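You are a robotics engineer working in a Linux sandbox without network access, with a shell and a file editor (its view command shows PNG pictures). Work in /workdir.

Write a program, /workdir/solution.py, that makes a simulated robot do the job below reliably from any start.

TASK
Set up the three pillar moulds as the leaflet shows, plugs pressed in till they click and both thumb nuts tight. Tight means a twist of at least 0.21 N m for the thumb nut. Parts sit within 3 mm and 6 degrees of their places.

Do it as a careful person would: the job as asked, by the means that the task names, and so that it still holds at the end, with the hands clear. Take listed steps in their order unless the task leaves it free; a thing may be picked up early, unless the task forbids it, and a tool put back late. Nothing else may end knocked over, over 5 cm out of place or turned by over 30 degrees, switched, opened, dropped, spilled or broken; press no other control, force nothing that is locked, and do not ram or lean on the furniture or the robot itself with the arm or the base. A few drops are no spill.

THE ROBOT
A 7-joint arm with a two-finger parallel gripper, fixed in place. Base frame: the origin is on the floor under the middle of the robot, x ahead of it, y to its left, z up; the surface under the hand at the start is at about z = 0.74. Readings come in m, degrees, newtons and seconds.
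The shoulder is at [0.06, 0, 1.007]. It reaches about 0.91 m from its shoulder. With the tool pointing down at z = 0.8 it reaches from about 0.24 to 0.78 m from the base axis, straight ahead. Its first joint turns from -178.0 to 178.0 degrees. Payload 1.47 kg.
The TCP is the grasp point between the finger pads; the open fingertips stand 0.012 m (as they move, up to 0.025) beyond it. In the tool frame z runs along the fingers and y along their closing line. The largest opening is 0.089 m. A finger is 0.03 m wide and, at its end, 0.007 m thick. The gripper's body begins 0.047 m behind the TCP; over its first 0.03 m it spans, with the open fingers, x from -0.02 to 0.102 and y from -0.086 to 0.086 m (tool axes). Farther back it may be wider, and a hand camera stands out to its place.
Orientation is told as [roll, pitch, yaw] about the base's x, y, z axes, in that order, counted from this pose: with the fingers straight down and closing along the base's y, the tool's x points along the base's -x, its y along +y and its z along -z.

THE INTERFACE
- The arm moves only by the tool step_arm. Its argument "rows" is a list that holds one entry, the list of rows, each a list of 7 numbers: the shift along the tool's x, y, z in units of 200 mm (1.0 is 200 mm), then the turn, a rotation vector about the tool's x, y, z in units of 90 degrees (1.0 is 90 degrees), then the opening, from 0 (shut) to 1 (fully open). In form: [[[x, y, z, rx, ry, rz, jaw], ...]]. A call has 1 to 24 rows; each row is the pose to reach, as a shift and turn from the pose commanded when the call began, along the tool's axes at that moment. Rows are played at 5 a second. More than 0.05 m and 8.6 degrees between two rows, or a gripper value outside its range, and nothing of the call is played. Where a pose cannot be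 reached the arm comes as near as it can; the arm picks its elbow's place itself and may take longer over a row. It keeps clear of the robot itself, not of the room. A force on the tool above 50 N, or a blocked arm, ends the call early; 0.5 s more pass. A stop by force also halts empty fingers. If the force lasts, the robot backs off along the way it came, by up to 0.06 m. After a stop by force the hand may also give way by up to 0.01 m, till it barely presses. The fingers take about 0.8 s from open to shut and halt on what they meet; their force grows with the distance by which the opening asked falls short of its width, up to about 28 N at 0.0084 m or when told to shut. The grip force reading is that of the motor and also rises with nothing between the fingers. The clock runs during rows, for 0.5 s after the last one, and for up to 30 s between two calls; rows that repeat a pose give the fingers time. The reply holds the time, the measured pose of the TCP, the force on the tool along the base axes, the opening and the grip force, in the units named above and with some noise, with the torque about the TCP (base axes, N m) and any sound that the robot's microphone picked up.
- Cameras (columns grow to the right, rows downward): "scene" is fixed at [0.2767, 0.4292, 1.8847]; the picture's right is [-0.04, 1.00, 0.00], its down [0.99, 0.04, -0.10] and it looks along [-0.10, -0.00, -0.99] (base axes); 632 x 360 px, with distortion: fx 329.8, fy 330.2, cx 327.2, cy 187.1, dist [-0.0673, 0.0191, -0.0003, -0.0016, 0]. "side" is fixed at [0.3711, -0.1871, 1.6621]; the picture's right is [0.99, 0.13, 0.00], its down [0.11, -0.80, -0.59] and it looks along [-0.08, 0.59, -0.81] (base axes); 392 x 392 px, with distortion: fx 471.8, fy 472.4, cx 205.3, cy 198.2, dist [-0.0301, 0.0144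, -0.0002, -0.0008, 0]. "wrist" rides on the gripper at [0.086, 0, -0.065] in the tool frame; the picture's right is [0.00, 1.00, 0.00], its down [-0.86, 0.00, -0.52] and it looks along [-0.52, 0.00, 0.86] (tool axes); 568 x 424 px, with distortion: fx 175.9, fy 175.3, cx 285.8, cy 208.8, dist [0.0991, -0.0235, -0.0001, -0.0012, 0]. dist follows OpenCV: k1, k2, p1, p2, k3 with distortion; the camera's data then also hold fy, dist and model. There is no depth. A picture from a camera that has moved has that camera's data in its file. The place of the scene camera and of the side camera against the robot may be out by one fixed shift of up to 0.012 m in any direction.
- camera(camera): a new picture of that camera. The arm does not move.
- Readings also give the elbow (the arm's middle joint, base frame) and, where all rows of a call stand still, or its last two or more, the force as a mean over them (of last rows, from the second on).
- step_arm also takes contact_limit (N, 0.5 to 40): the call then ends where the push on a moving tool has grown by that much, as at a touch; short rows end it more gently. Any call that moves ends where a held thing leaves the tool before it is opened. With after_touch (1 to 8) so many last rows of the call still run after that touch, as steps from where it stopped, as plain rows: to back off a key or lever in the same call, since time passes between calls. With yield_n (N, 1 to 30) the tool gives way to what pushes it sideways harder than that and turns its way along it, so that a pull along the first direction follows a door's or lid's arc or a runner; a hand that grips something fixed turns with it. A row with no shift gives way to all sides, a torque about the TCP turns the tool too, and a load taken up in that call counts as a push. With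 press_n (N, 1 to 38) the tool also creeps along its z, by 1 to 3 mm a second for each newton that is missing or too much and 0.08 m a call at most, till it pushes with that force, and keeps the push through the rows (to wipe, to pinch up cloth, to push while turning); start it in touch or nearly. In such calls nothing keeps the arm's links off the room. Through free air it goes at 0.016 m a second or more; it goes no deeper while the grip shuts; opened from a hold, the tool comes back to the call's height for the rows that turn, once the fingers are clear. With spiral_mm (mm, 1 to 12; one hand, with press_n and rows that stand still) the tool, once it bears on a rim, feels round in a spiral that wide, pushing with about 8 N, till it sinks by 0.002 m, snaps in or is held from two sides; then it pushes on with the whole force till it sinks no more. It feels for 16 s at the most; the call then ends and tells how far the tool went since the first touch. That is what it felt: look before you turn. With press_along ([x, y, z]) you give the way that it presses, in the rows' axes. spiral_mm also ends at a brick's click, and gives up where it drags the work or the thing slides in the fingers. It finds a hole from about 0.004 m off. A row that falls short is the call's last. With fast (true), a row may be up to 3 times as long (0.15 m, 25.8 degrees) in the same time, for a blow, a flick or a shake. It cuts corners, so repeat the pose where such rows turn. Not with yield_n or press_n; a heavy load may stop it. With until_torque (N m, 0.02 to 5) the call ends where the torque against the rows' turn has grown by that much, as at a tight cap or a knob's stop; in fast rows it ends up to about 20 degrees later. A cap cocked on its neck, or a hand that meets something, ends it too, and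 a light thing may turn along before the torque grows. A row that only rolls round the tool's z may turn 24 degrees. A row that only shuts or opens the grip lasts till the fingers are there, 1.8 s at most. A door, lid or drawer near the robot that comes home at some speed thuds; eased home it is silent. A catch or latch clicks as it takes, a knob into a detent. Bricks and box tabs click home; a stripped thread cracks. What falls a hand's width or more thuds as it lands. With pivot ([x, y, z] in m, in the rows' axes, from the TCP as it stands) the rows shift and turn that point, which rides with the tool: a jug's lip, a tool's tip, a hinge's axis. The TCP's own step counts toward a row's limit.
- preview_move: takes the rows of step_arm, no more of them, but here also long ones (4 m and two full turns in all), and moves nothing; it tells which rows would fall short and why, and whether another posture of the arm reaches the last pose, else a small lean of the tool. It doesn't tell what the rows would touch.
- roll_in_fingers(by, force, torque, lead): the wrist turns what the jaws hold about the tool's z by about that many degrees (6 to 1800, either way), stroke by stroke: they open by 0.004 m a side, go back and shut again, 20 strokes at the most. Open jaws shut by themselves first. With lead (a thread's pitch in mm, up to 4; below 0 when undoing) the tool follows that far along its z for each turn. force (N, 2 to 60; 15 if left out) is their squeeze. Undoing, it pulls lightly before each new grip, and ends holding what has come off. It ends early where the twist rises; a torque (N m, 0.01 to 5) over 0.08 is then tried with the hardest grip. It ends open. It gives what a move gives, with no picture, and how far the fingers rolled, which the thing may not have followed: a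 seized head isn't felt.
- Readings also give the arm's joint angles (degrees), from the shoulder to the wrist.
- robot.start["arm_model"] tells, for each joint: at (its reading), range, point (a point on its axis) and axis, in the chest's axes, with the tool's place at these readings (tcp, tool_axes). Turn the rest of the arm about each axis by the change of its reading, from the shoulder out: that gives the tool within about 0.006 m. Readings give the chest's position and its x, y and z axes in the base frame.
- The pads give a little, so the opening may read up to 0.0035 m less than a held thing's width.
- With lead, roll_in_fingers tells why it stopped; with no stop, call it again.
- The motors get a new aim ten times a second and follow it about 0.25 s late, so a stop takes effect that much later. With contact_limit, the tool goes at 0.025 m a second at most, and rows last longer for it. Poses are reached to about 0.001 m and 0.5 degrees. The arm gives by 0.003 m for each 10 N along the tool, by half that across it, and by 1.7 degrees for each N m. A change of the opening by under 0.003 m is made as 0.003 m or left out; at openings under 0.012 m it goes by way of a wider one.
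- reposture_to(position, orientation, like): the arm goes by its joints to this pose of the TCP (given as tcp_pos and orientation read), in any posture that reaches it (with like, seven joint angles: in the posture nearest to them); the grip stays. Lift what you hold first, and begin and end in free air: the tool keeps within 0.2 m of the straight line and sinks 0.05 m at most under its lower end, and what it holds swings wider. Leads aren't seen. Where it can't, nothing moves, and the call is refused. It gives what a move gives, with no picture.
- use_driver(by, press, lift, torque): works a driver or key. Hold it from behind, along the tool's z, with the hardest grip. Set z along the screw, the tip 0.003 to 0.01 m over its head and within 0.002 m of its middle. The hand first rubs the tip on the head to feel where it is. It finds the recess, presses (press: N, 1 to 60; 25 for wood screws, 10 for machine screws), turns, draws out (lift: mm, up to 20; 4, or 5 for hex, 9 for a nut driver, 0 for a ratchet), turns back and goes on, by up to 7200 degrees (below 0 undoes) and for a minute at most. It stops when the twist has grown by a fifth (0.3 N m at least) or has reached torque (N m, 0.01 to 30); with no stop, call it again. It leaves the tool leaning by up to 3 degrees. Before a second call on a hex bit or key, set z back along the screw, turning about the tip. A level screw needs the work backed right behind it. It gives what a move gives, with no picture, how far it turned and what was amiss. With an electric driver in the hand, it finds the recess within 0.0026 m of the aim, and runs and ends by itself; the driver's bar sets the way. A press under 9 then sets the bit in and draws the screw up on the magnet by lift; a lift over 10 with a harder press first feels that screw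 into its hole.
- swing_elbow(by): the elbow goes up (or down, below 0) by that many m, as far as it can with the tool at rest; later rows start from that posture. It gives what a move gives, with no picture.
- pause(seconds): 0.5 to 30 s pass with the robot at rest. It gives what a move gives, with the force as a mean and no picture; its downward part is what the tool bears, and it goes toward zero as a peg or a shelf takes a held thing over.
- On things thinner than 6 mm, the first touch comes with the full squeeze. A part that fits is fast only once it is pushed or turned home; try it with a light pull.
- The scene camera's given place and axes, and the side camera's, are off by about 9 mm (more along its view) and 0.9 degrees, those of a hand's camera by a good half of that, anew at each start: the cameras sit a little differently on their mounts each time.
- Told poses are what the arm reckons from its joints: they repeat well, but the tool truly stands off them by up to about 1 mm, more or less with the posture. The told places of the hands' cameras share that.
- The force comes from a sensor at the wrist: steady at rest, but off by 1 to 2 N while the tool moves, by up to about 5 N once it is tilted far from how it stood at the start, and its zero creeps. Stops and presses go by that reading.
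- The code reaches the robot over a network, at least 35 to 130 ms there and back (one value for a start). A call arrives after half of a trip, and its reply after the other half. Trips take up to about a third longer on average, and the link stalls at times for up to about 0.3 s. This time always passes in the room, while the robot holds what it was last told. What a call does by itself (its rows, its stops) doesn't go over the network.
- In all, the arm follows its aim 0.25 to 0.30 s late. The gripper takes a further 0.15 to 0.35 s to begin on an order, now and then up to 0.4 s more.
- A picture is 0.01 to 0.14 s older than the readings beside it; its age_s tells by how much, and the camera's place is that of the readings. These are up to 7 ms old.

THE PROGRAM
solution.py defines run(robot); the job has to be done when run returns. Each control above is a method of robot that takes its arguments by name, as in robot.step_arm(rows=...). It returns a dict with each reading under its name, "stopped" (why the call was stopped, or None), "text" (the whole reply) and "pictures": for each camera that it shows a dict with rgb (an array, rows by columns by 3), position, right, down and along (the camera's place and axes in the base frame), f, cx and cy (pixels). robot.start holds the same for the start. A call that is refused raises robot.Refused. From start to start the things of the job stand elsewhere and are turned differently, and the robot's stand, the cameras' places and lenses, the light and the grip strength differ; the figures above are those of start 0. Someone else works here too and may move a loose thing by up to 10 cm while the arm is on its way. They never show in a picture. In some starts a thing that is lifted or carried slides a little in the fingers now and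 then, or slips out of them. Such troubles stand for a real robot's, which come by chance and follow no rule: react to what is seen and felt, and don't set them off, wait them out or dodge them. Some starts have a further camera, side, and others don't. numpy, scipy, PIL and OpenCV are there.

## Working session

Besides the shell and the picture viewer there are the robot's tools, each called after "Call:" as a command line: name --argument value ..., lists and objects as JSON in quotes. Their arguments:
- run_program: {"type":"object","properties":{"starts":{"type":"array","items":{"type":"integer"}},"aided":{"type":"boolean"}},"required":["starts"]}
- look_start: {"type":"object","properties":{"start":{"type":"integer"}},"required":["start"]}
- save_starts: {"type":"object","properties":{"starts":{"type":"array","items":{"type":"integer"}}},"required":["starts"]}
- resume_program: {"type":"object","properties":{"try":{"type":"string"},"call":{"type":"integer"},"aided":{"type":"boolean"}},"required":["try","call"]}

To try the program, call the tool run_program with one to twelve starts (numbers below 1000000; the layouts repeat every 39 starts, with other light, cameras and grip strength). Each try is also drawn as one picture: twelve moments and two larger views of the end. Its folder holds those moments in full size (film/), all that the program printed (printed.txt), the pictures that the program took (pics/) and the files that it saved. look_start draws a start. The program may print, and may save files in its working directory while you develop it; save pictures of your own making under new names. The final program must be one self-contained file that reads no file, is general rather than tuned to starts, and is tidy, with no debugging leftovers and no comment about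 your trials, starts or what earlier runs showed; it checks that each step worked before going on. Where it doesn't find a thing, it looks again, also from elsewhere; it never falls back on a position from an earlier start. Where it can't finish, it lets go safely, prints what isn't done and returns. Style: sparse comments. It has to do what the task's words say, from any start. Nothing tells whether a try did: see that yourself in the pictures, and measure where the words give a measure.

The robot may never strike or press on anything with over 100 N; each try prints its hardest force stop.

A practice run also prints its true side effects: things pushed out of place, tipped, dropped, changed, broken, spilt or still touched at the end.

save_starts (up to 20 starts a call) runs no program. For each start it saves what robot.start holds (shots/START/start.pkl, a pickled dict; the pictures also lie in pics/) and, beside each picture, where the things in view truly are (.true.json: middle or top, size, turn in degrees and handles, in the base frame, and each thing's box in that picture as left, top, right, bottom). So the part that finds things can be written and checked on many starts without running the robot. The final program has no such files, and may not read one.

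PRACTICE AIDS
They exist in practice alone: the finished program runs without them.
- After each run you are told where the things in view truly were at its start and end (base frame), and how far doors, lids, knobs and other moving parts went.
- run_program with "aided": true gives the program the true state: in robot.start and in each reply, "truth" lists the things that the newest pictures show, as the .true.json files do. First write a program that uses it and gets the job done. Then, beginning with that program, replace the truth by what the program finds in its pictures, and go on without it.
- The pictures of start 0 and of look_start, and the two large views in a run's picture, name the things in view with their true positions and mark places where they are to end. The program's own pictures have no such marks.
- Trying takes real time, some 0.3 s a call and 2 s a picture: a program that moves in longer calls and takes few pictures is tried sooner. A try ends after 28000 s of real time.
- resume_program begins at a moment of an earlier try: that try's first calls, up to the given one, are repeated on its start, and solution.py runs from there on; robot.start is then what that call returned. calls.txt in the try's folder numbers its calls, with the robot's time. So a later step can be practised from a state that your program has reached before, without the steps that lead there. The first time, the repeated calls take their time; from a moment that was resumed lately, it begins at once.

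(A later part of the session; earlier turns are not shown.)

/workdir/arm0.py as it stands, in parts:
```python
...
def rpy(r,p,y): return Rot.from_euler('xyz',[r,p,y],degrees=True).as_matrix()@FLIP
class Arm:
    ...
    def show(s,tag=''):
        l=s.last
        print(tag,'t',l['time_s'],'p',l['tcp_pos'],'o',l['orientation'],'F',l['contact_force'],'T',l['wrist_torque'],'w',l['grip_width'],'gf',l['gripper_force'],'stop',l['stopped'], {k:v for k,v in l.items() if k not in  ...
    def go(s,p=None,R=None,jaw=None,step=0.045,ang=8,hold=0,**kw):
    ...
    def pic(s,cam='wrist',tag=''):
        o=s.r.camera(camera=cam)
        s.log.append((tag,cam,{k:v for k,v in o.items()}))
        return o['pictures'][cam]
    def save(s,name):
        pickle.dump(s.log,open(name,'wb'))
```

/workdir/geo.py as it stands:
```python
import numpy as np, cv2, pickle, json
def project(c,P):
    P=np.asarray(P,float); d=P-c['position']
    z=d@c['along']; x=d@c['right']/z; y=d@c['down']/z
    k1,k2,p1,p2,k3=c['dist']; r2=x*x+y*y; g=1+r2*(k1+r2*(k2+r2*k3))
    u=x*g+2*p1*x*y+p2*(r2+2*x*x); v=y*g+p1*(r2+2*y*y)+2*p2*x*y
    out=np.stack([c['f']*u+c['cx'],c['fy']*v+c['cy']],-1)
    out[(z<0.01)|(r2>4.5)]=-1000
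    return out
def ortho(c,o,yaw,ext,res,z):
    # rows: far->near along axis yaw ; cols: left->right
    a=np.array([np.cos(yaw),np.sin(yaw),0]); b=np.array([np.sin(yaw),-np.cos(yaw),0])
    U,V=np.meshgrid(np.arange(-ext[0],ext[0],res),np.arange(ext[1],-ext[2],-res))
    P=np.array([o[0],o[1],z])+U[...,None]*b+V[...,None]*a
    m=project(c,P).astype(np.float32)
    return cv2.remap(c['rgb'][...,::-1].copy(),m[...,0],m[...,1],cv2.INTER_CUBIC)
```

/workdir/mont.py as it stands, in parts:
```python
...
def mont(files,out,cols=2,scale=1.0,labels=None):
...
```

View /workdir/v/l1.png

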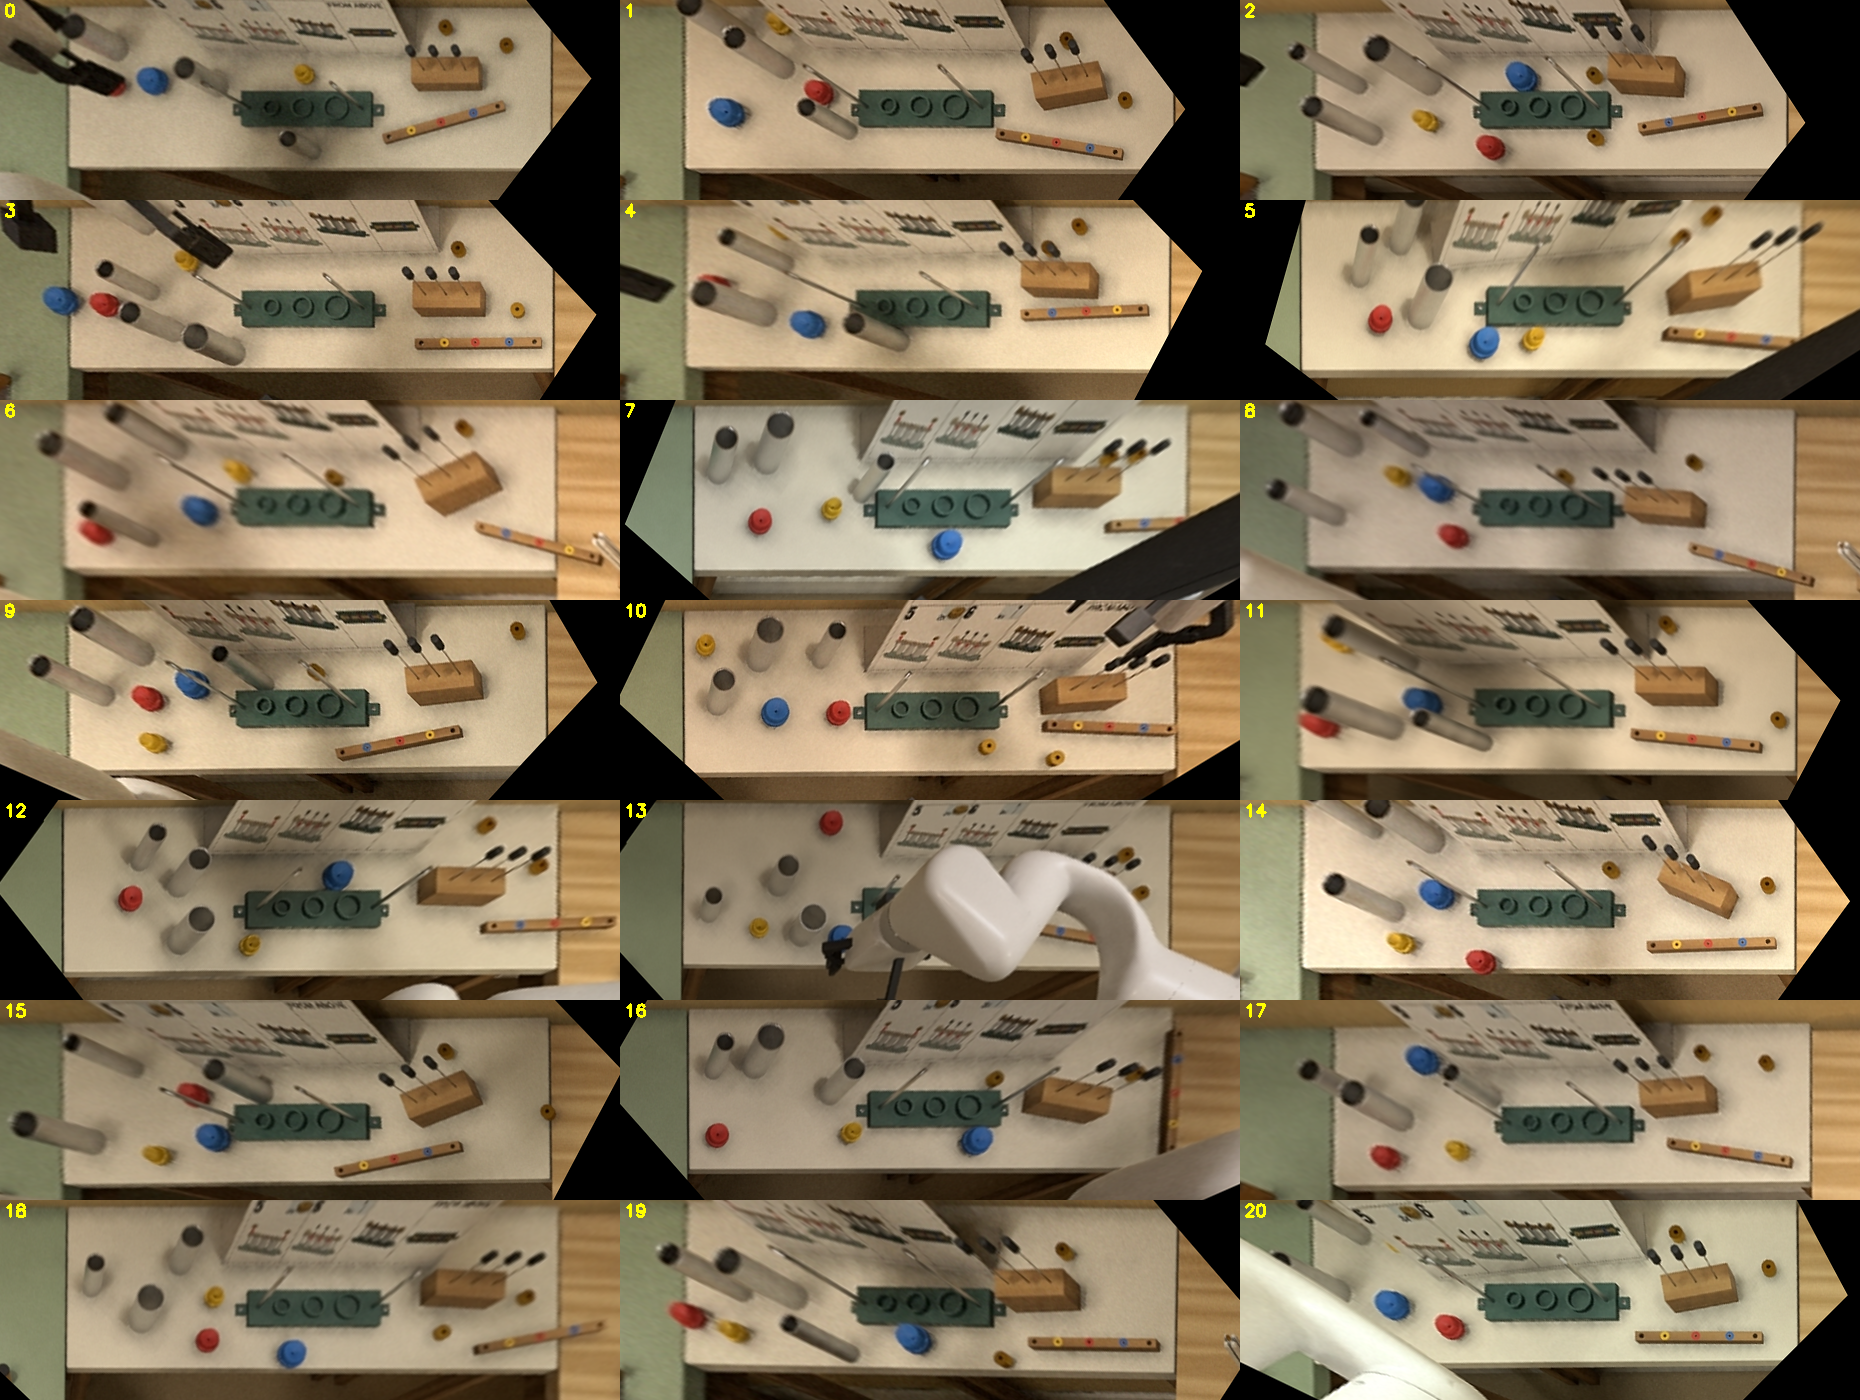

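View /workdir/v/l2.png

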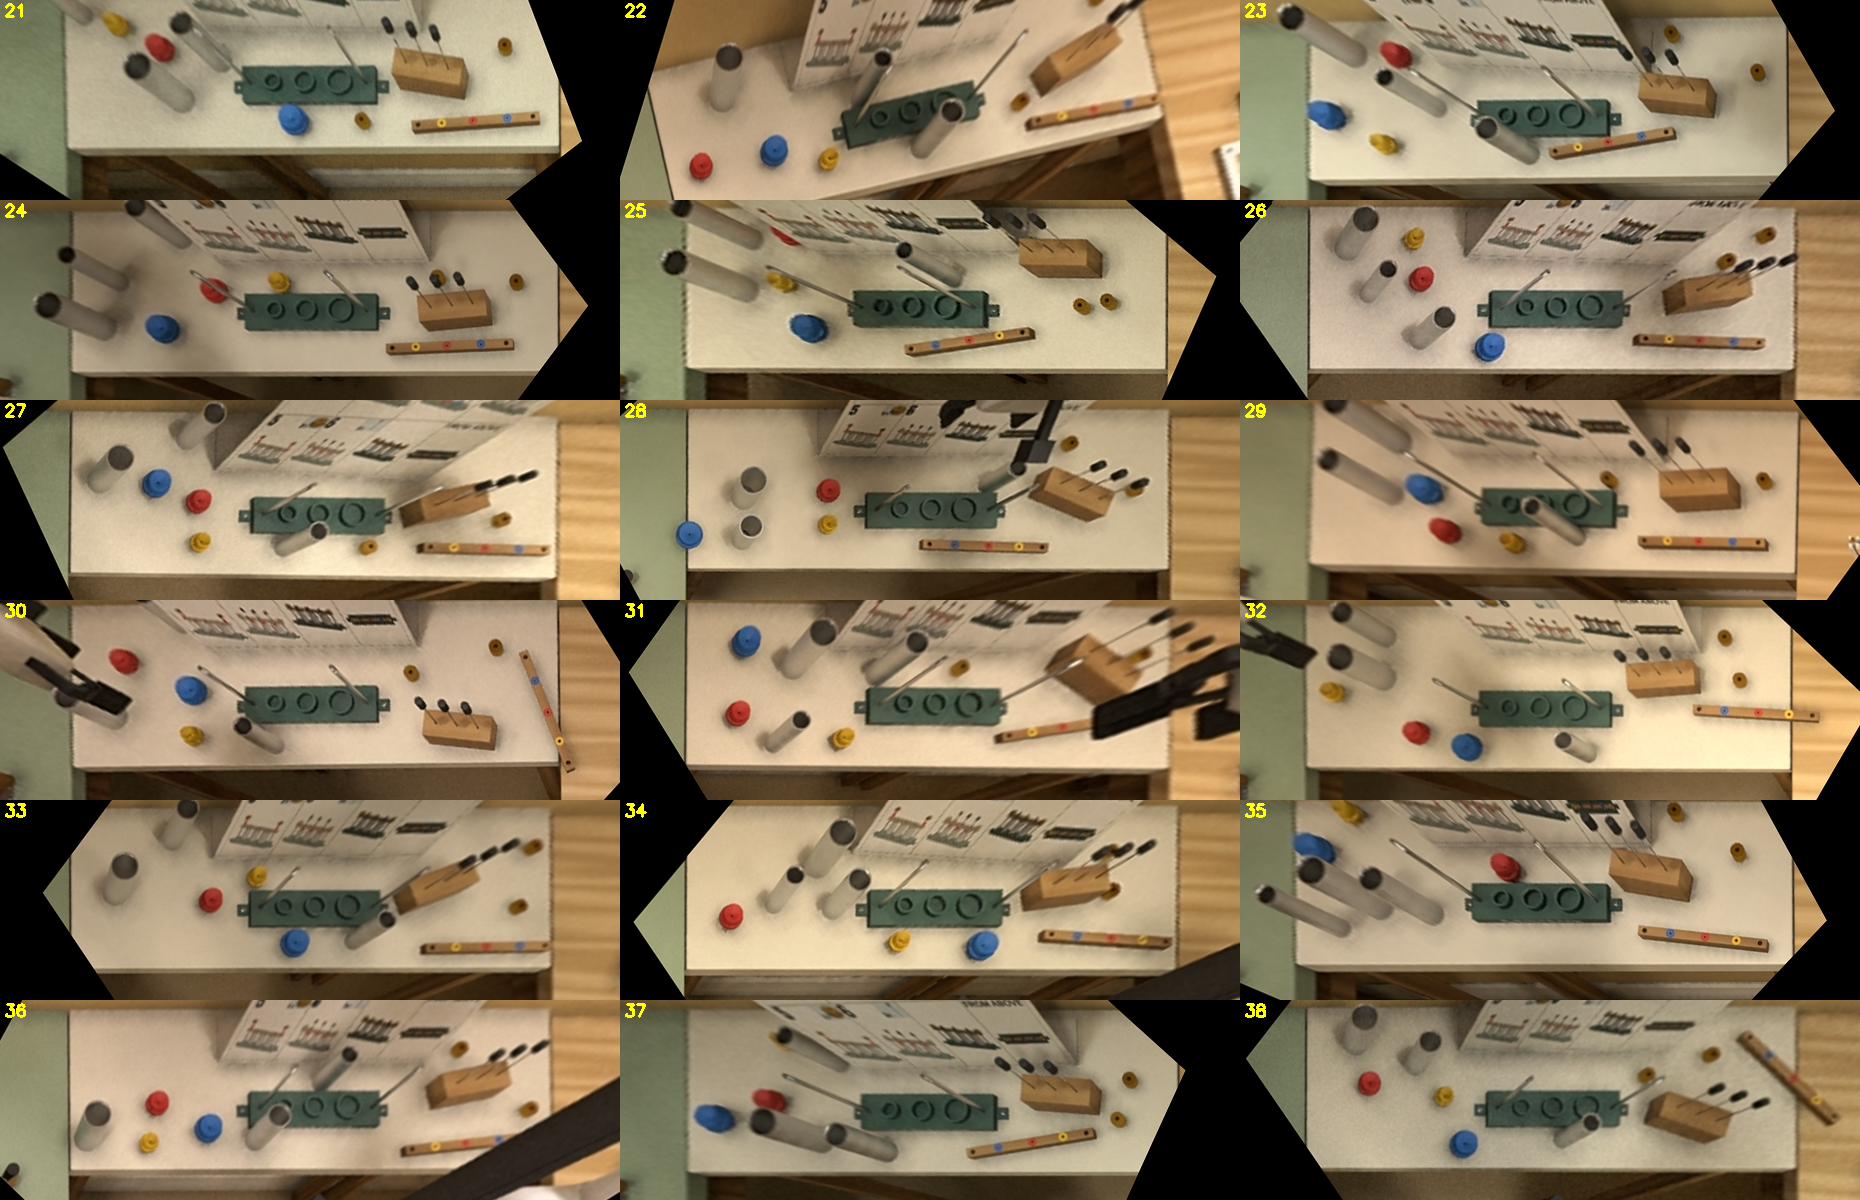

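```bash
cd /workdir; cat > exp2.py <<'E'
def run(robot):
    a=Arm(robot)
    a.go([0.36,0.03,1.0])
    for yaw,p in ((0,[0.40,0.03,0.97]),(0,[0.40,0.10,0.90]),(0,[0.40,0.03,0.88]),(0,[0.40,-0.04,0.90]),(-50,[0.38,0.0,0.93]),(-90,[0.365,-0.02,0.93]),(-90,[0.365,0.08,0.90]),(0,[0.38,0.03,1.05]),(50,[0.38,0.06,0.93]),(90,[0.365,0.10,0.93]),(90,[0.365,0.0,0.90])):
        a.go([p[0],p[1],max(p[2],0.93)],rpy(0,0,yaw)); a.go(p,hold=1); a.show(); a.pic(tag='base')
    a.go([0.36,0.1,1.0],rpy(0,0,0))
    for p,r in (([0.33,0.34,0.88],(0,0,0)),([0.33,0.34,0.80],(0,0,0)),([0.35,0.29,0.80],(0,-30,0)),([0.34,0.30,0.785],(0,-45,0))):
        a.go(p,rpy(*r),hold=1); a.show(); a.pic(tag='plug')
    a.go([0.33,0.30,0.95],rpy(0,0,0))
    for p,r in (([0.33,-0.146,0.92],(0,0,0)),([0.33,-0.146,0.82],(0,0,0)),([0.33,-0.20,0.82],(0,0,0)),([0.33,-0.246,0.92],(0,0,0)),([0.42,-0.246,0.90],(0,0,0)),([0.38,-0.246,0.87],(0,-35,0))):
        a.go(p,rpy(*r),hold=1); a.show(); a.pic(tag='bar')
    a.go([0.35,-0.1,1.1],rpy(0,0,0))
    a.go([0.45,0.05,1.35],rpy(0,-90,0)); a.show()
    a.go([0.50,0.07,1.5]); a.show()
    R0=a.R.copy()
    for roll in (0,90):
        for jaw in (1,0.5,0.0):
            a.go(R=R0@Rot.from_euler('z',roll,degrees=True).as_matrix(),jaw=jaw,hold=6); a.show(); a.pic('scene','grip')
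            if roll==0: a.pic('wrist','fing')
    a.save('exp2.pkl')
E
cat arm0.py exp2.py > solution.py
```

```text
(no output)
```

Call:
run_program --starts '[9]'

```text
start 9: the program ran to its end; ended at 75 s after 74 calls; force stops 0; side effects: none; picture: runs/005_start9/film.png
truly, at the start (base frame, m): slim mould tube middle [0.439, 0.131, 0.78], turned 58.0 degrees; wick pin middle [0.417, -0.206, 0.806], turned 96.0 degrees; medium mould tube middle [0.42, 0.461, 0.78], turned 111.0 degrees; wick pin middle [0.421, -0.246, 0.806], turned 96.0 degrees; wide mould tube middle [0.504, 0.383, 0.78], turned -176.0 degrees; wick pin middle [0.425, -0.285, 0.806], turned 96.0 degrees; wick bar middle [0.313, -0.146, 0.747], turned 101.0 degrees; mould plug middle [0.316, 0.344, 0.752], turned 145.0 degrees; mould plug middle [0.405, 0.354, 0.752], turned 112.0 degrees; mould plug middle [0.432, 0.264, 0.752], turned -51.0 degrees; thumb nut middle [0.455, 0.02, 0.747], turned 71.0 degrees; thumb nut middle [0.532, -0.385, 0.747], turned 98.0 degrees; mould leaflet middle [0.547, 0.034, 0.89], turned -89.0 degrees
truly, at the end (base frame, m): slim mould tube middle [0.439, 0.131, 0.78], turned 58.0 degrees; wick pin middle [0.417, -0.206, 0.806], turned 96.0 degrees; medium mould tube middle [0.433, 0.404, 0.78], turned 107.0 degrees; wick pin middle [0.421, -0.246, 0.806], turned 96.0 degrees; wide mould tube middle [0.504, 0.383, 0.78], turned -176.0 degrees; wick pin middle [0.425, -0.285, 0.806], turned 96.0 degrees; wick bar middle [0.313, -0.146, 0.747], turned 101.0 degrees; mould plug middle [0.316, 0.344, 0.752], turned 145.0 degrees; mould plug middle [0.405, 0.354, 0.752], turned 112.0 degrees; mould plug middle [0.432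, 0.264, 0.752], turned -51.0 degrees; thumb nut middle [0.455, 0.02, 0.747], turned 71.0 degrees; thumb nut middle [0.532, -0.385, 0.747], turned 98.0 degrees
t the tool's z of": [360.0, -40.0]}
 t 51.5 p [0.3357, -0.1567, 0.9] o [-0.8, -34.8, -9.6] F [-0.1, 0.4, 0.1] T [-0.04, 0.0, -0.06] w 0.0888 gf 0.0 stop None {'joint angles': [19.2, -106.6, -74.0, 173.1, -89.6, 76.2, -158.5], "joints allow a turn about the tool's z of": [330.0, -10.0]}
 t 56.6 p [0.4598, 0.1266, 1.3765] o [-69.7, -89.2, 59.6] F [0.0, 0.2, 0.3] T [-0.01, 0.03, -0.07] w 0.0888 gf 0.1 stop None {'joint angles': [51.1, -43.7, -7.9, 127.3, -90.9, 55.1, -98.4], "joints allow a turn about the tool's z of": [270.0, -70.0]}
 t 58.1 p [0.513, 0.1381, 1.5266] o [-75.7, -89.3, 65.6] F [0.0, 0.6, 0.3] T [-0.02, 0.04, -0.13] w 0.0888 gf 0.0 stop None {'joint angles': [56.8, -23.8, -15.0, 91.4, -79.6, 54.1, -117.7], "joints allow a turn about the tool's z of": [290.0, -50.0]}
 t 60.1 p [0.5129, 0.138, 1.5262] o [-81.5, -89.3, 71.4] F [0.1, 0.4, 0.2] T [-0.02, 0.03, -0.12] w 0.0888 gf 0.1 stop None {'mean force': [0.12, 0.54, 0.15], 'joint angles': [56.8, -23.9, -15.0, 91.6, -79.8, 54.1, -117.6], "joints allow a turn about the tool's z of": [290.0, -50.0]}
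 t 62.8 p [0.5129, 0.138, 1.5262] o [-81.6, -89.3, 71.4] F [0.0, 0.6, 0.0] T [-0.03, 0.01, -0.13] w 0.0444 gf 0.1 stop None {'mean force': [0.12, 0.54, 0.14], 'joint angles': [56.8, -23.9, -15.0, 91.6, -79.8, 54.1, -117.6], "joints allow a turn about the tool's z of": [290.0, -50.0]}
 t 65.5 p [0.5129, 0.138, 1.5262] o [-81.5, -89.3, 71.3] F [0.1, 0.5, 0.1] T [-0.01, 0.01, -0.12] w 0.0 gf 22.5 stop None {'mean force': [0.08, 0.53, 0.13], 'joint angles': [56.8, -23.9, -15.0, 91.6, -79.8, 54.1, -117.6], "joints allow a turn about the tool's z of": [290.0, -50.0]}
 t 69.8 p [0.5126, 0.1378, 1.5264] o [90.0, -0.8, -100.2] F [0.1, 0.4, 0.1] T [-0.01, 0.01, -0.1] w 0.0883 gf 0.1 stop None {'mean force': [0.06, 0.44, 0.06], 'joint angles': [51.1, -23.4, -11.9, 91.8, -77.4, 51.9, -28.1], "joints allow a turn about the tool's z of": [200.0, -140.0]}
 t 72.4 p [0.5127, 0.1379, 1.5262] o [89.9, -0.6, -100.2] F [-0.1, 0.3, 0.3] T [-0.01, 0.03, -0.07] w 0.0449 gf 0.1 stop None {'mean force': [-0.01, 0.32, 0.14], 'joint angles': [51.1, -23.4, -11.9, 91.7, -77.2, 52.0, -28.0], "joints allow a turn about the tool's z of": [200.0, -140.0]}
 t 75.1 p [0.5127, 0.1379, 1.5262] o [89.9, -0.6, -100.2] F [-0.2, 0.3, 0.2] T [-0.01, 0.02, -0.08] w 0.0 gf 15.5 stop None {'mean force': [-0.09, 0.26, 0.2], 'joint angles': [51.1, -23.4, -11.9, 91.7, -77.2, 52.0, -28.0], "joints allow a turn about the tool's z of": [200.0, -140.0]}
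```

```bash
cd /workdir; cut -c1-130 runs/005_start9/printed.txt | head -24; grep -o "stop .*" runs/005_start9/printed.txt | sed -n 16,22p; python3 - <<'E'
from geo import *; from mont import mont
L=pickle.load(open('runs/005_start9/exp2.pkl','rb'))
g=[o['pictures'][c]['rgb'][...,::-1] for t,c,o in L if t=='grip']
mont([i[0:300,200:560] for i in g],'v/a.png',3,1.7)
g=[o['pictures'][c]['rgb'][::-1,::-1,::-1] for t,c,o in L if t in('plug','bar')]
mont(g[:9],'v/b.png',3,1.1)
E
```

```text
 t 3.3 p [0.3999, 0.0297, 0.9701] o [-0.1, 0.0, 0.0] F [-0.3, -0.3, -0.2] T [0.04, -0.05, 0.0] w 0.0888 gf 0.1 stop None {'mean fo
 t 5.4 p [0.3999, 0.0992, 0.9002] o [-0.1, 0.1, 0.0] F [-0.1, -0.1, 0.2] T [0.03, -0.02, 0.01] w 0.0888 gf 0.0 stop None {'joint a
 t 7.6 p [0.3995, 0.0297, 0.8796] o [-0.1, 0.1, 0.1] F [0.1, -0.1, 0.0] T [0.0, 0.01, 0.01] w 0.0888 gf 0.1 stop None {'joint angl
 t 9.6 p [0.3994, -0.0398, 0.9001] o [-0.1, 0.1, 0.0] F [-0.1, 0.3, 0.3] T [-0.04, -0.01, 0.0] w 0.0888 gf 0.1 stop None {'joint a
 t 12.6 p [0.3798, -0.0005, 0.93] o [0.0, 0.0, -50.0] F [0.0, 0.1, 0.2] T [-0.02, 0.0, -0.01] w 0.0888 gf 0.0 stop None {'mean for
 t 15.3 p [0.3651, -0.0205, 0.93] o [0.1, -0.1, -90.0] F [0.4, -0.3, 0.0] T [0.05, 0.05, 0.0] w 0.0888 gf 0.1 stop None {'mean for
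 t 18.3 p [0.3651, 0.079, 0.9001] o [0.0, -0.1, -90.0] F [0.0, 0.0, -0.1] T [-0.01, 0.0, 0.0] w 0.0888 gf 0.0 stop None {'joint an
 t 23.1 p [0.3804, 0.0295, 1.0496] o [-0.2, -0.1, -0.1] F [0.0, 0.0, -0.1] T [0.0, 0.0, -0.01] w 0.0888 gf 0.1 stop None {'mean fo
 t 26.1 p [0.3803, 0.0603, 0.9299] o [0.1, 0.1, 50.1] F [0.0, 0.1, 0.4] T [0.0, 0.0, -0.01] w 0.0888 gf 0.1 stop None {'mean force
 t 28.7 p [0.3673, 0.0915, 0.9308] o [0.1, 0.1, 79.8] F [0.1, 0.0, 0.1] T [-0.01, 0.01, 0.0] w 0.0888 gf 0.0 stop None {'mean forc
 t 30.3 p [0.3653, 0.0875, 0.9279] o [0.0, 0.6, 79.9] F [0.0, 0.0, 0.1] T [0.0, 0.0, 0.0] w 0.0888 gf 0.1 stop None {'joint angles
 t 35.4 p [0.391, 0.4285, 0.9043] o [-0.8, 0.0, -10.3] F [0.3, 0.1, -0.2] T [-0.02, 0.03, 0.0] w 0.0888 gf 0.1 stop None {'joint a
 t 36.6 p [0.3911, 0.4305, 0.8303] o [0.6, -0.2, -10.2] F [0.2, 3.2, 8.9] T [0.39, -0.13, 0.01] w 0.0895 gf 1.4 stop None {'joint 
 t 38.3 p [0.4007, 0.3765, 0.8271] o [0.3, -29.9, -10.3] F [-0.9, 1.7, 5.5] T [0.21, -0.08, 0.03] w 0.09 gf 1.6 stop None {'joint 
 t 39.5 p [0.3933, 0.3864, 0.8093] o [-0.6, -44.9, -10.0] F [-0.2, 0.3, 0.1] T [-0.03, -0.01, -0.04] w 0.0888 gf 0.0 stop None {'j
 t 44.1 p [0.3043, -0.0495, 0.949] o [-0.6, 0.3, -10.2] F [0.2, 0.3, -0.2] T [-0.05, 0.02, -0.01] w 0.0888 gf 0.1 stop None {'join
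 t 45.6 p [0.3038, -0.0498, 0.8493] o [-0.6, 0.4, -10.2] F [0.1, 0.3, -0.1] T [-0.04, 0.02, 0.0] w 0.0888 gf 0.1 stop None {'joint
 t 46.8 p [0.2942, -0.1035, 0.8495] o [-0.5, 0.3, -10.3] F [0.1, 0.1, -0.2] T [-0.02, 0.01, -0.01] w 0.0888 gf 0.1 stop None {'joi
 t 48.3 p [0.2867, -0.1477, 0.9507] o [-0.6, 0.3, -10.2] F [0.2, 0.5, -0.5] T [-0.08, 0.04, -0.01] w 0.0888 gf 0.1 stop None {'joi
 t 49.7 p [0.375, -0.1644, 0.9297] o [-0.6, 0.4, -10.3] F [0.1, 0.2, -0.4] T [-0.03, 0.01, -0.01] w 0.0888 gf 0.0 stop None {'join
 t 51.5 p [0.3357, -0.1567, 0.9] o [-0.8, -34.8, -9.6] F [-0.1, 0.4, 0.1] T [-0.04, 0.0, -0.06] w 0.0888 gf 0.0 stop None {'joint 
 t 56.6 p [0.4598, 0.1266, 1.3765] o [-69.7, -89.2, 59.6] F [0.0, 0.2, 0.3] T [-0.01, 0.03, -0.07] w 0.0888 gf 0.1 stop None {'joi
 t 58.1 p [0.513, 0.1381, 1.5266] o [-75.7, -89.3, 65.6] F [0.0, 0.6, 0.3] T [-0.02, 0.04, -0.13] w 0.0888 gf 0.0 stop None {'join
 t 60.1 p [0.5129, 0.138, 1.5262] o [-81.5, -89.3, 71.4] F [0.1, 0.4, 0.2] T [-0.02, 0.03, -0.12] w 0.0888 gf 0.1 stop None {'mean
stop None {'joint angles': [79.6, -99.4, -47.6, 149.2, -56.2, 119.4, -115.8], "joints allow a turn about the tool's z of": [360.0, -70.0]}
stop None {'joint angles': [63.0, -96.1, -67.6, 161.4, -70.6, 103.5, -124.5], "joints allow a turn about the tool's z of": [360.0, -50.0]}
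stop None {'joint angles': [51.8, -95.8, -68.1, 160.3, -71.3, 103.3, -136.7], "joints allow a turn about the tool's z of": [360.0, -40.0]}
stop None {'joint angles': [54.1, -91.1, -50.8, 147.0, -56.5, 111.7, -142.7], "joints allow a turn about the tool's z of": [360.0, -40.0]}
stop None {'joint angles': [67.3, -84.8, -62.1, 135.9, -66.0, 105.7, -142.0], "joints allow a turn about the tool's z of": [360.0, -40.0]}
stop None {'joint angles': [19.2, -106.6, -74.0, 173.1, -89.6, 76.2, -158.5], "joints allow a turn about the tool's z of": [330.0, -10.0]}
stop None {'joint angles': [51.1, -43.7, -7.9, 127.3, -90.9, 55.1, -98.4], "joints allow a turn about the tool's z of": [270.0, -70.0]}
```

View /workdir/v/a.png

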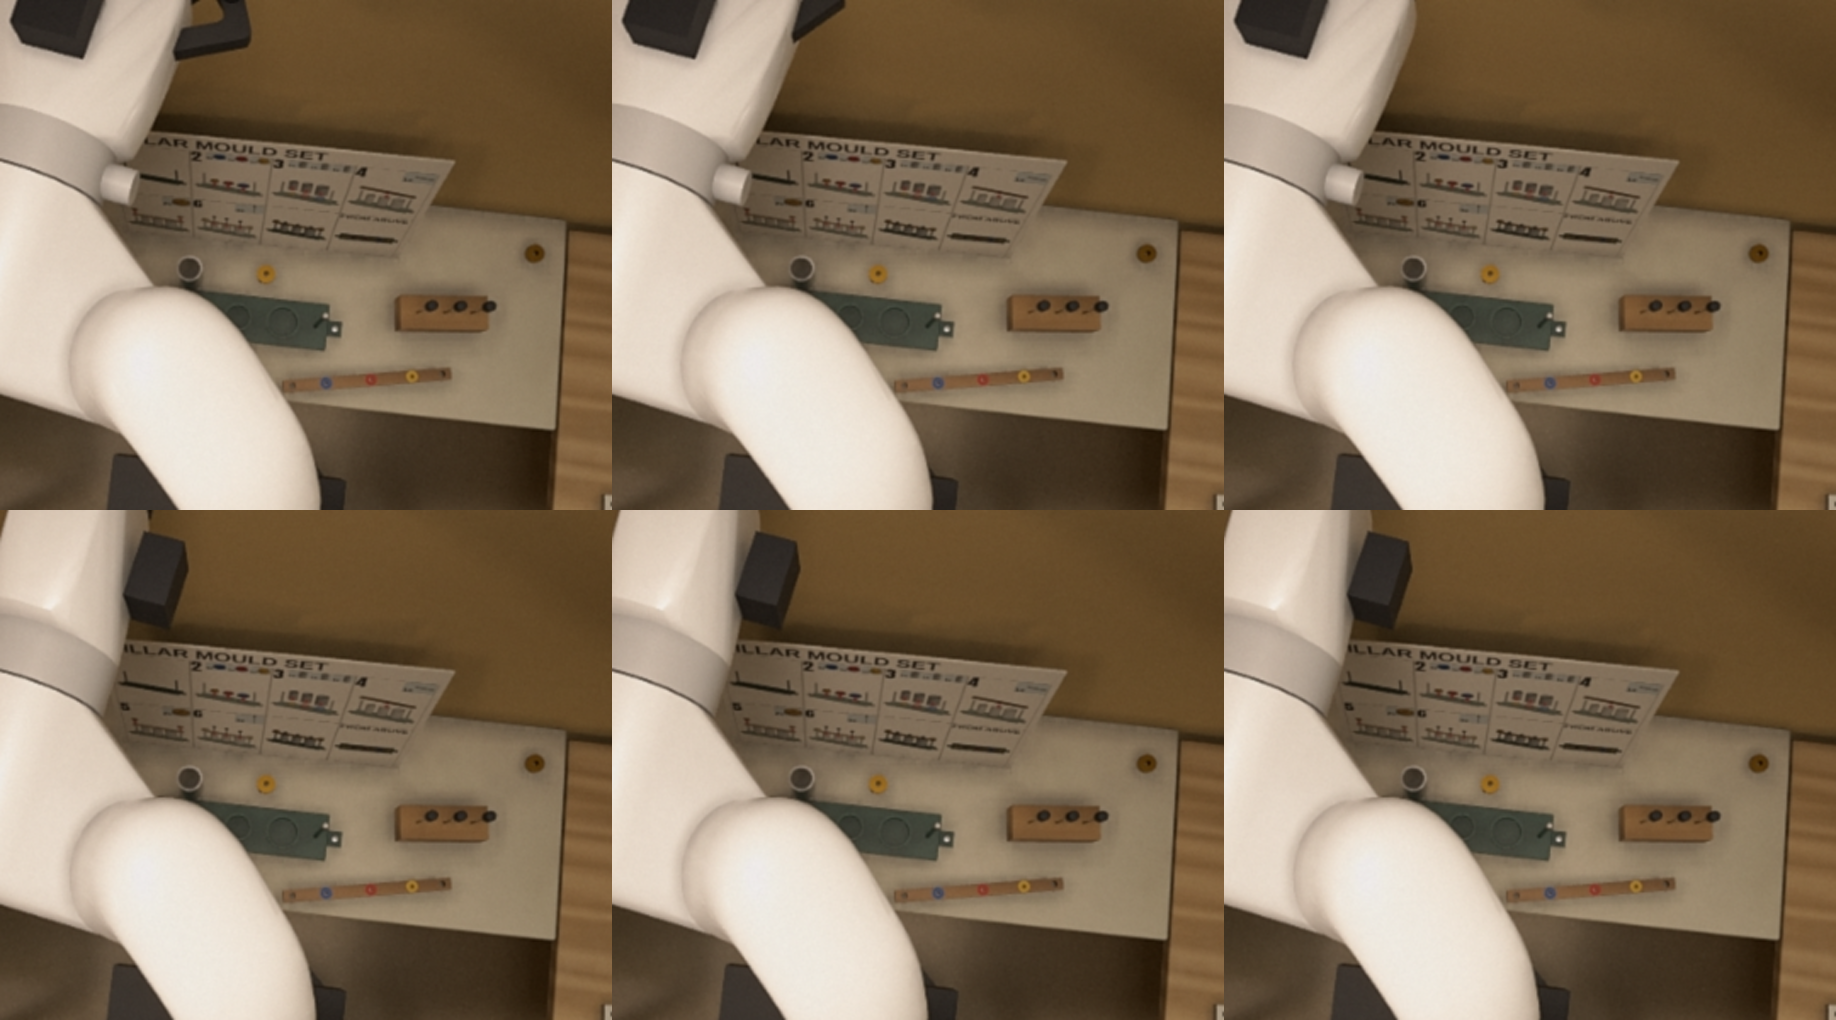

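View /workdir/v/b.png

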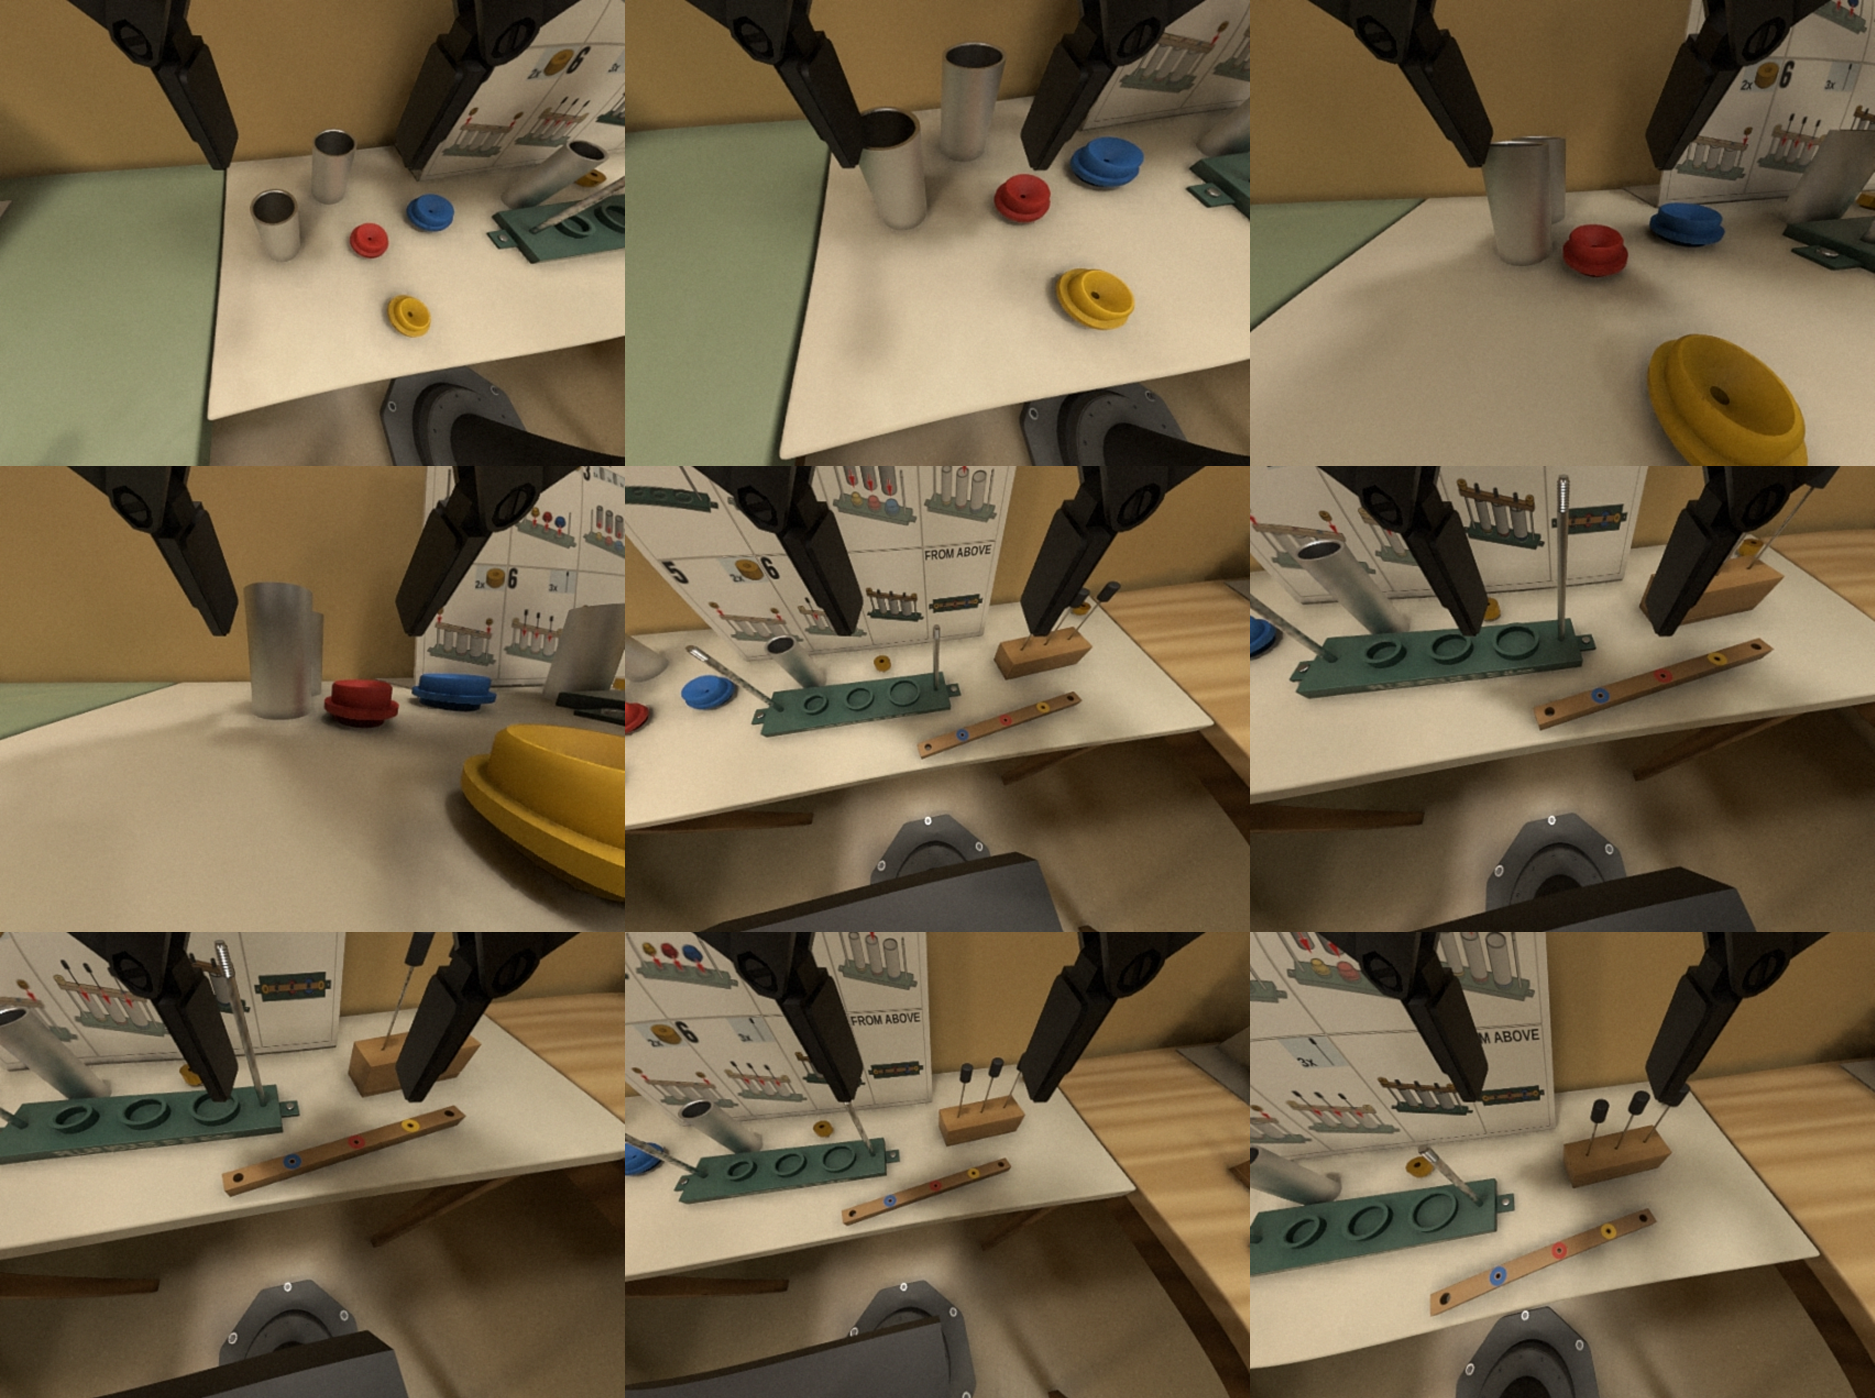

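```bash
cd /workdir; cat > arm0.py <<'E'
import numpy as np, pickle, os
from scipy.spatial.transform import Rotation as Rot
FLIP=np.diag([-1.,1.,-1.])
def rpy(r,p,y): return Rot.from_euler('xyz',[r,p,y],degrees=True).as_matrix()@FLIP
class Arm:
    def __init__(s,robot):
        s.r=robot; s.last=robot.start
        s.p,s.R=s.meas(); s.jaw=min(1.0,s.last['grip_width']/0.0888); s.n=0; s.log=[]
    def meas(s):
        return np.array(s.last['tcp_pos'],float), rpy(*s.last['orientation'])
    def show(s,tag=''):
        l=s.last
        print(tag,'t',l['time_s'],'p',l['tcp_pos'],'o',l['orientation'],'F',l['contact_force'],'T',l['wrist_torque'],'w',l['grip_width'],'gf',l['gripper_force'],'stop',l['stopped'],'q',[int(x) for x in l['joint angles']], {k:v for k,v in l.items() if k not in ('time_s','tcp_pos','orientation','contact_force','wrist_torque','grip_width','gripper_force','stopped','text','pictures','truth','chest position','chest axes','elbow','arm_model','joint angles',"joints allow a turn about the tool's z of")} or '')
    def call(s,name,**kw):
        s.last=getattr(s.r,name)(**kw); s.p,s.R=s.meas(); return s.last
    def go(s,p=None,R=None,jaw=None,step=0.045,ang=8,hold=0,**kw):
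        p=s.p if p is None else np.array(p,float); R=s.R if R is None else R
        jaw=s.jaw if jaw is None else jaw
        d=p-s.p; w=Rot.from_matrix(s.R.T@R).as_rotvec()
        n=max(1,int(np.ceil(max(np.linalg.norm(d)/step,np.degrees(np.linalg.norm(w))/ang))))
        p0,R0=s.p.copy(),s.R.copy()
        poses=[(p0+d*k/n,R0@Rot.from_rotvec(w*k/n).as_matrix()) for k in range(1,n+1)]
        poses+=[poses[-1]]*hold
        while poses:
            ch,poses=poses[:24],poses[24:]
            rows=[list(s.R.T@(q-s.p)/0.2)+list(Rot.from_matrix(s.R.T@Q).as_rotvec()/(np.pi/2))+[jaw] for q,Q in ch]
            s.last=s.r.step_arm(rows=[[[float(x) for x in r] for r in rows]],**kw)
            s.p,s.R=ch[-1]; s.jaw=jaw
            m,M=s.meas()
            if s.last['stopped'] or 'press_n' in kw or np.linalg.norm(m-s.p)>0.004 or Rot.from_matrix(M.T@s.R).magnitude()>0.025:
                if not kw: print('SHORT',s.last['text'])
                s.p,s.R=m,M; break
        return s.last
    def pic(s,cam='wrist',tag=''):
        o=s.r.camera(camera=cam)
        s.log.append((tag,cam,{k:v for k,v in o.items()}))
        return o['pictures'][cam]
    def save(s,name):
        pickle.dump(s.log,open(name,'wb'))
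E
cat > exp3.py <<'E'
def run(robot):
    a=Arm(robot)
    a.go([0.36,0.03,1.05],rpy(0,0,-90)); a.show()
    a.call('swing_elbow',by=0.3); a.show(); print(a.last['text'])
    for p,y in (([0.36,0.4,1.0],-60),([0.36,-0.35,1.0],-90),([0.33,-0.146,0.85],-90),([0.33,-0.146,1.0],-90),([0.36,0.03,1.0],-30),([0.36,0.03,1.0],-170),([0.36,0.03,1.0],90),([0.36,0.03,1.0],30),([0.36,0.3,1.0],90)):
        a.go(p,rpy(0,0,y)); a.show()
    a.go([0.36,0.1,1.1],rpy(0,0,90))
    a.go([0.33,0.22,1.38],rpy(0,-90,90)); a.show()
    R0=a.R.copy()
    for roll in (0,90):
        for jaw in (1,0.5,0.0):
            a.go(R=R0@Rot.from_euler('z',roll,degrees=True).as_matrix(),jaw=jaw,hold=6); a.show(); a.pic('scene','grip')
    a.save('exp3.pkl')
E
cat arm0.py exp3.py > solution.py
python3 - <<'E'
from geo import *; from mont import mont
from arm0 import rpy
L=pickle.load(open('runs/005_start9/exp2.pkl','rb'))
for t,c,o in L[:16]:
    w=o['pictures'][c]; Rt=rpy(*o['orientation'])
    print(np.round(Rt.T@(w['position']-o['tcp_pos']),4),np.round(Rt.T@w['along'],4),np.round(Rt.T@w['right'],4),w['age_s'])
g=[ortho(o['pictures'][c],(0.383,0.041),0,(0.16,0.05,0.05),0.00035,0.756) for t,c,o in L if t=='base']
mont([g[i] for i in (1,2,3,5,6,9)],'v/a.png',2,1)
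E
```

```text
Traceback (most recent call last):
  File "<stdin>", line 5, in <module>
KeyError: 'orientation'
```

Call:
run_program --starts '[9]' --aided true

```text
start 9: the program ran to its end; ended at 47 s after 25 calls; force stops 0; side effects: none; picture: runs/006_start9/film.png
truly, at the start (base frame, m): slim mould tube middle [0.439, 0.131, 0.78], turned 58.0 degrees; wick pin middle [0.417, -0.206, 0.806], turned 96.0 degrees; medium mould tube middle [0.42, 0.461, 0.78], turned 111.0 degrees; wick pin middle [0.421, -0.246, 0.806], turned 96.0 degrees; wide mould tube middle [0.504, 0.383, 0.78], turned -176.0 degrees; wick pin middle [0.425, -0.285, 0.806], turned 96.0 degrees; wick bar middle [0.313, -0.146, 0.747], turned 101.0 degrees; mould plug middle [0.316, 0.344, 0.752], turned 145.0 degrees; mould plug middle [0.405, 0.354, 0.752], turned 112.0 degrees; mould plug middle [0.432, 0.264, 0.752], turned -51.0 degrees; thumb nut middle [0.455, 0.02, 0.747], turned 71.0 degrees; thumb nut middle [0.532, -0.385, 0.747], turned 98.0 degrees; mould leaflet middle [0.547, 0.034, 0.89], turned -89.0 degrees
truly, at the end (base frame, m): slim mould tube middle [0.439, 0.131, 0.78], turned 58.0 degrees; wick pin middle [0.417, -0.206, 0.806], turned 96.0 degrees; medium mould tube middle [0.42, 0.461, 0.78], turned 111.0 degrees; wick pin middle [0.421, -0.246, 0.806], turned 96.0 degrees; wide mould tube middle [0.504, 0.383, 0.78], turned -176.0 degrees; wick pin middle [0.425, -0.285, 0.806], turned 96.0 degrees; wick bar middle [0.313, -0.146, 0.747], turned 101.0 degrees; mould plug middle [0.316, 0.344, 0.752], turned 145.0 degrees; mould plug middle [0.405, 0.354, 0.752], turned 112.0 degrees; mould plug middle [0.432,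 0.264, 0.752], turned -51.0 degrees; thumb nut middle [0.455, 0.02, 0.747], turned 71.0 degrees; thumb nut middle [0.532, -0.385, 0.747], turned 98.0 degrees
: [-0.03, -0.01, 0.04]
grip_width: 0.0888
gripper_force: 0.1
joint angles: [1.8, -38.1, -4.8, 123.3, 86.9, 92.3, 175.4]
elbow: [-0.079, -0.009, 1.2702]
out of reach, approached as far as the arm can: row 12 (row 12: joint 7 at its end (1 is at the shoulder); short by 0.0 m and 9.0 degrees)
joints allow a turn about the tool's z of: [0.0, -350.0]
chest position: [-0.0002, -0.0001, 1.007]
chest axes: [[1.0, 0.0, 0.0], [0.0, 1.0, 0.0], [0.0, 0.0, 1.0]]
 t 44.5 p [0.3308, 0.2213, 1.3795] o [89.7, -9.2, 0.2] F [0.4, 0.4, -0.1] T [-0.03, -0.01, 0.04] w 0.0888 gf 0.1 stop None q [1, -38, -4, 123, 86, 92, 175] {'out of reach, approached as far as the arm can': 'row 12 (row 12: joint 7 at its end (1 is at the shoulder); short by 0.0 m and 9.0 degrees)'}
SHORT time_s: 45.9
tcp_pos: [0.331, 0.221, 1.3787]
orientation: [89.9, -9.0, -0.1]
contact_force: [0.1, 0.4, -0.2]
wrist_torque: [-0.01, 0.0, 0.0]
grip_width: 0.0444
gripper_force: 0.0
joint angles: [-6.5, -38.0, -0.5, 123.7, 90.1, 96.8, 175.4]
elbow: [-0.078, 0.0151, 1.27]
out of reach, approached as far as the arm can: row 1 (row 1: joint 7 at its end (1 is at the shoulder); short by 0.0 m and 4.0 degrees)
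joints allow a turn about the tool's z of: [0.0, -350.0]
chest position: [-0.0002, -0.0001, 1.007]
chest axes: [[1.0, 0.0, 0.0], [0.0, 1.0, 0.0], [0.0, 0.0, 1.0]]
 t 45.9 p [0.331, 0.221, 1.3787] o [89.9, -9.0, -0.1] F [0.1, 0.4, -0.2] T [-0.01, 0.0, 0.0] w 0.0444 gf 0.0 stop None q [-6, -38, 0, 123, 90, 96, 175] {'out of reach, approached as far as the arm can': 'row 1 (row 1: joint 7 at its end (1 is at the shoulder); short by 0.0 m and 4.0 degrees)'}
SHORT time_s: 47.2
tcp_pos: [0.3322, 0.221, 1.3779]
orientation: [89.9, -9.0, 0.0]
contact_force: [0.1, 0.3, -0.1]
wrist_torque: [-0.03, -0.01, 0.0]
grip_width: 0.0
gripper_force: 22.8
joint angles: [-9.4, -37.8, 1.0, 123.6, 91.1, 98.5, 175.2]
elbow: [-0.0758, 0.023, 1.2709]
out of reach, approached as far as the arm can: row 1 (row 1: joint 7 at its end (1 is at the shoulder); short by 0.001 m and 4.0 degrees)
joints allow a turn about the tool's z of: [0.0, -350.0]
chest position: [-0.0002, -0.0001, 1.007]
chest axes: [[1.0, 0.0, 0.0], [0.0, 1.0, 0.0], [0.0, 0.0, 1.0]]
 t 47.2 p [0.3322, 0.221, 1.3779] o [89.9, -9.0, 0.0] F [0.1, 0.3, -0.1] T [-0.03, -0.01, 0.0] w 0.0 gf 22.8 stop None q [-9, -37, 1, 123, 91, 98, 175] {'out of reach, approached as far as the arm can': 'row 1 (row 1: joint 7 at its end (1 is at the shoulder); short by 0.001 m and 4.0 degrees)'}
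```

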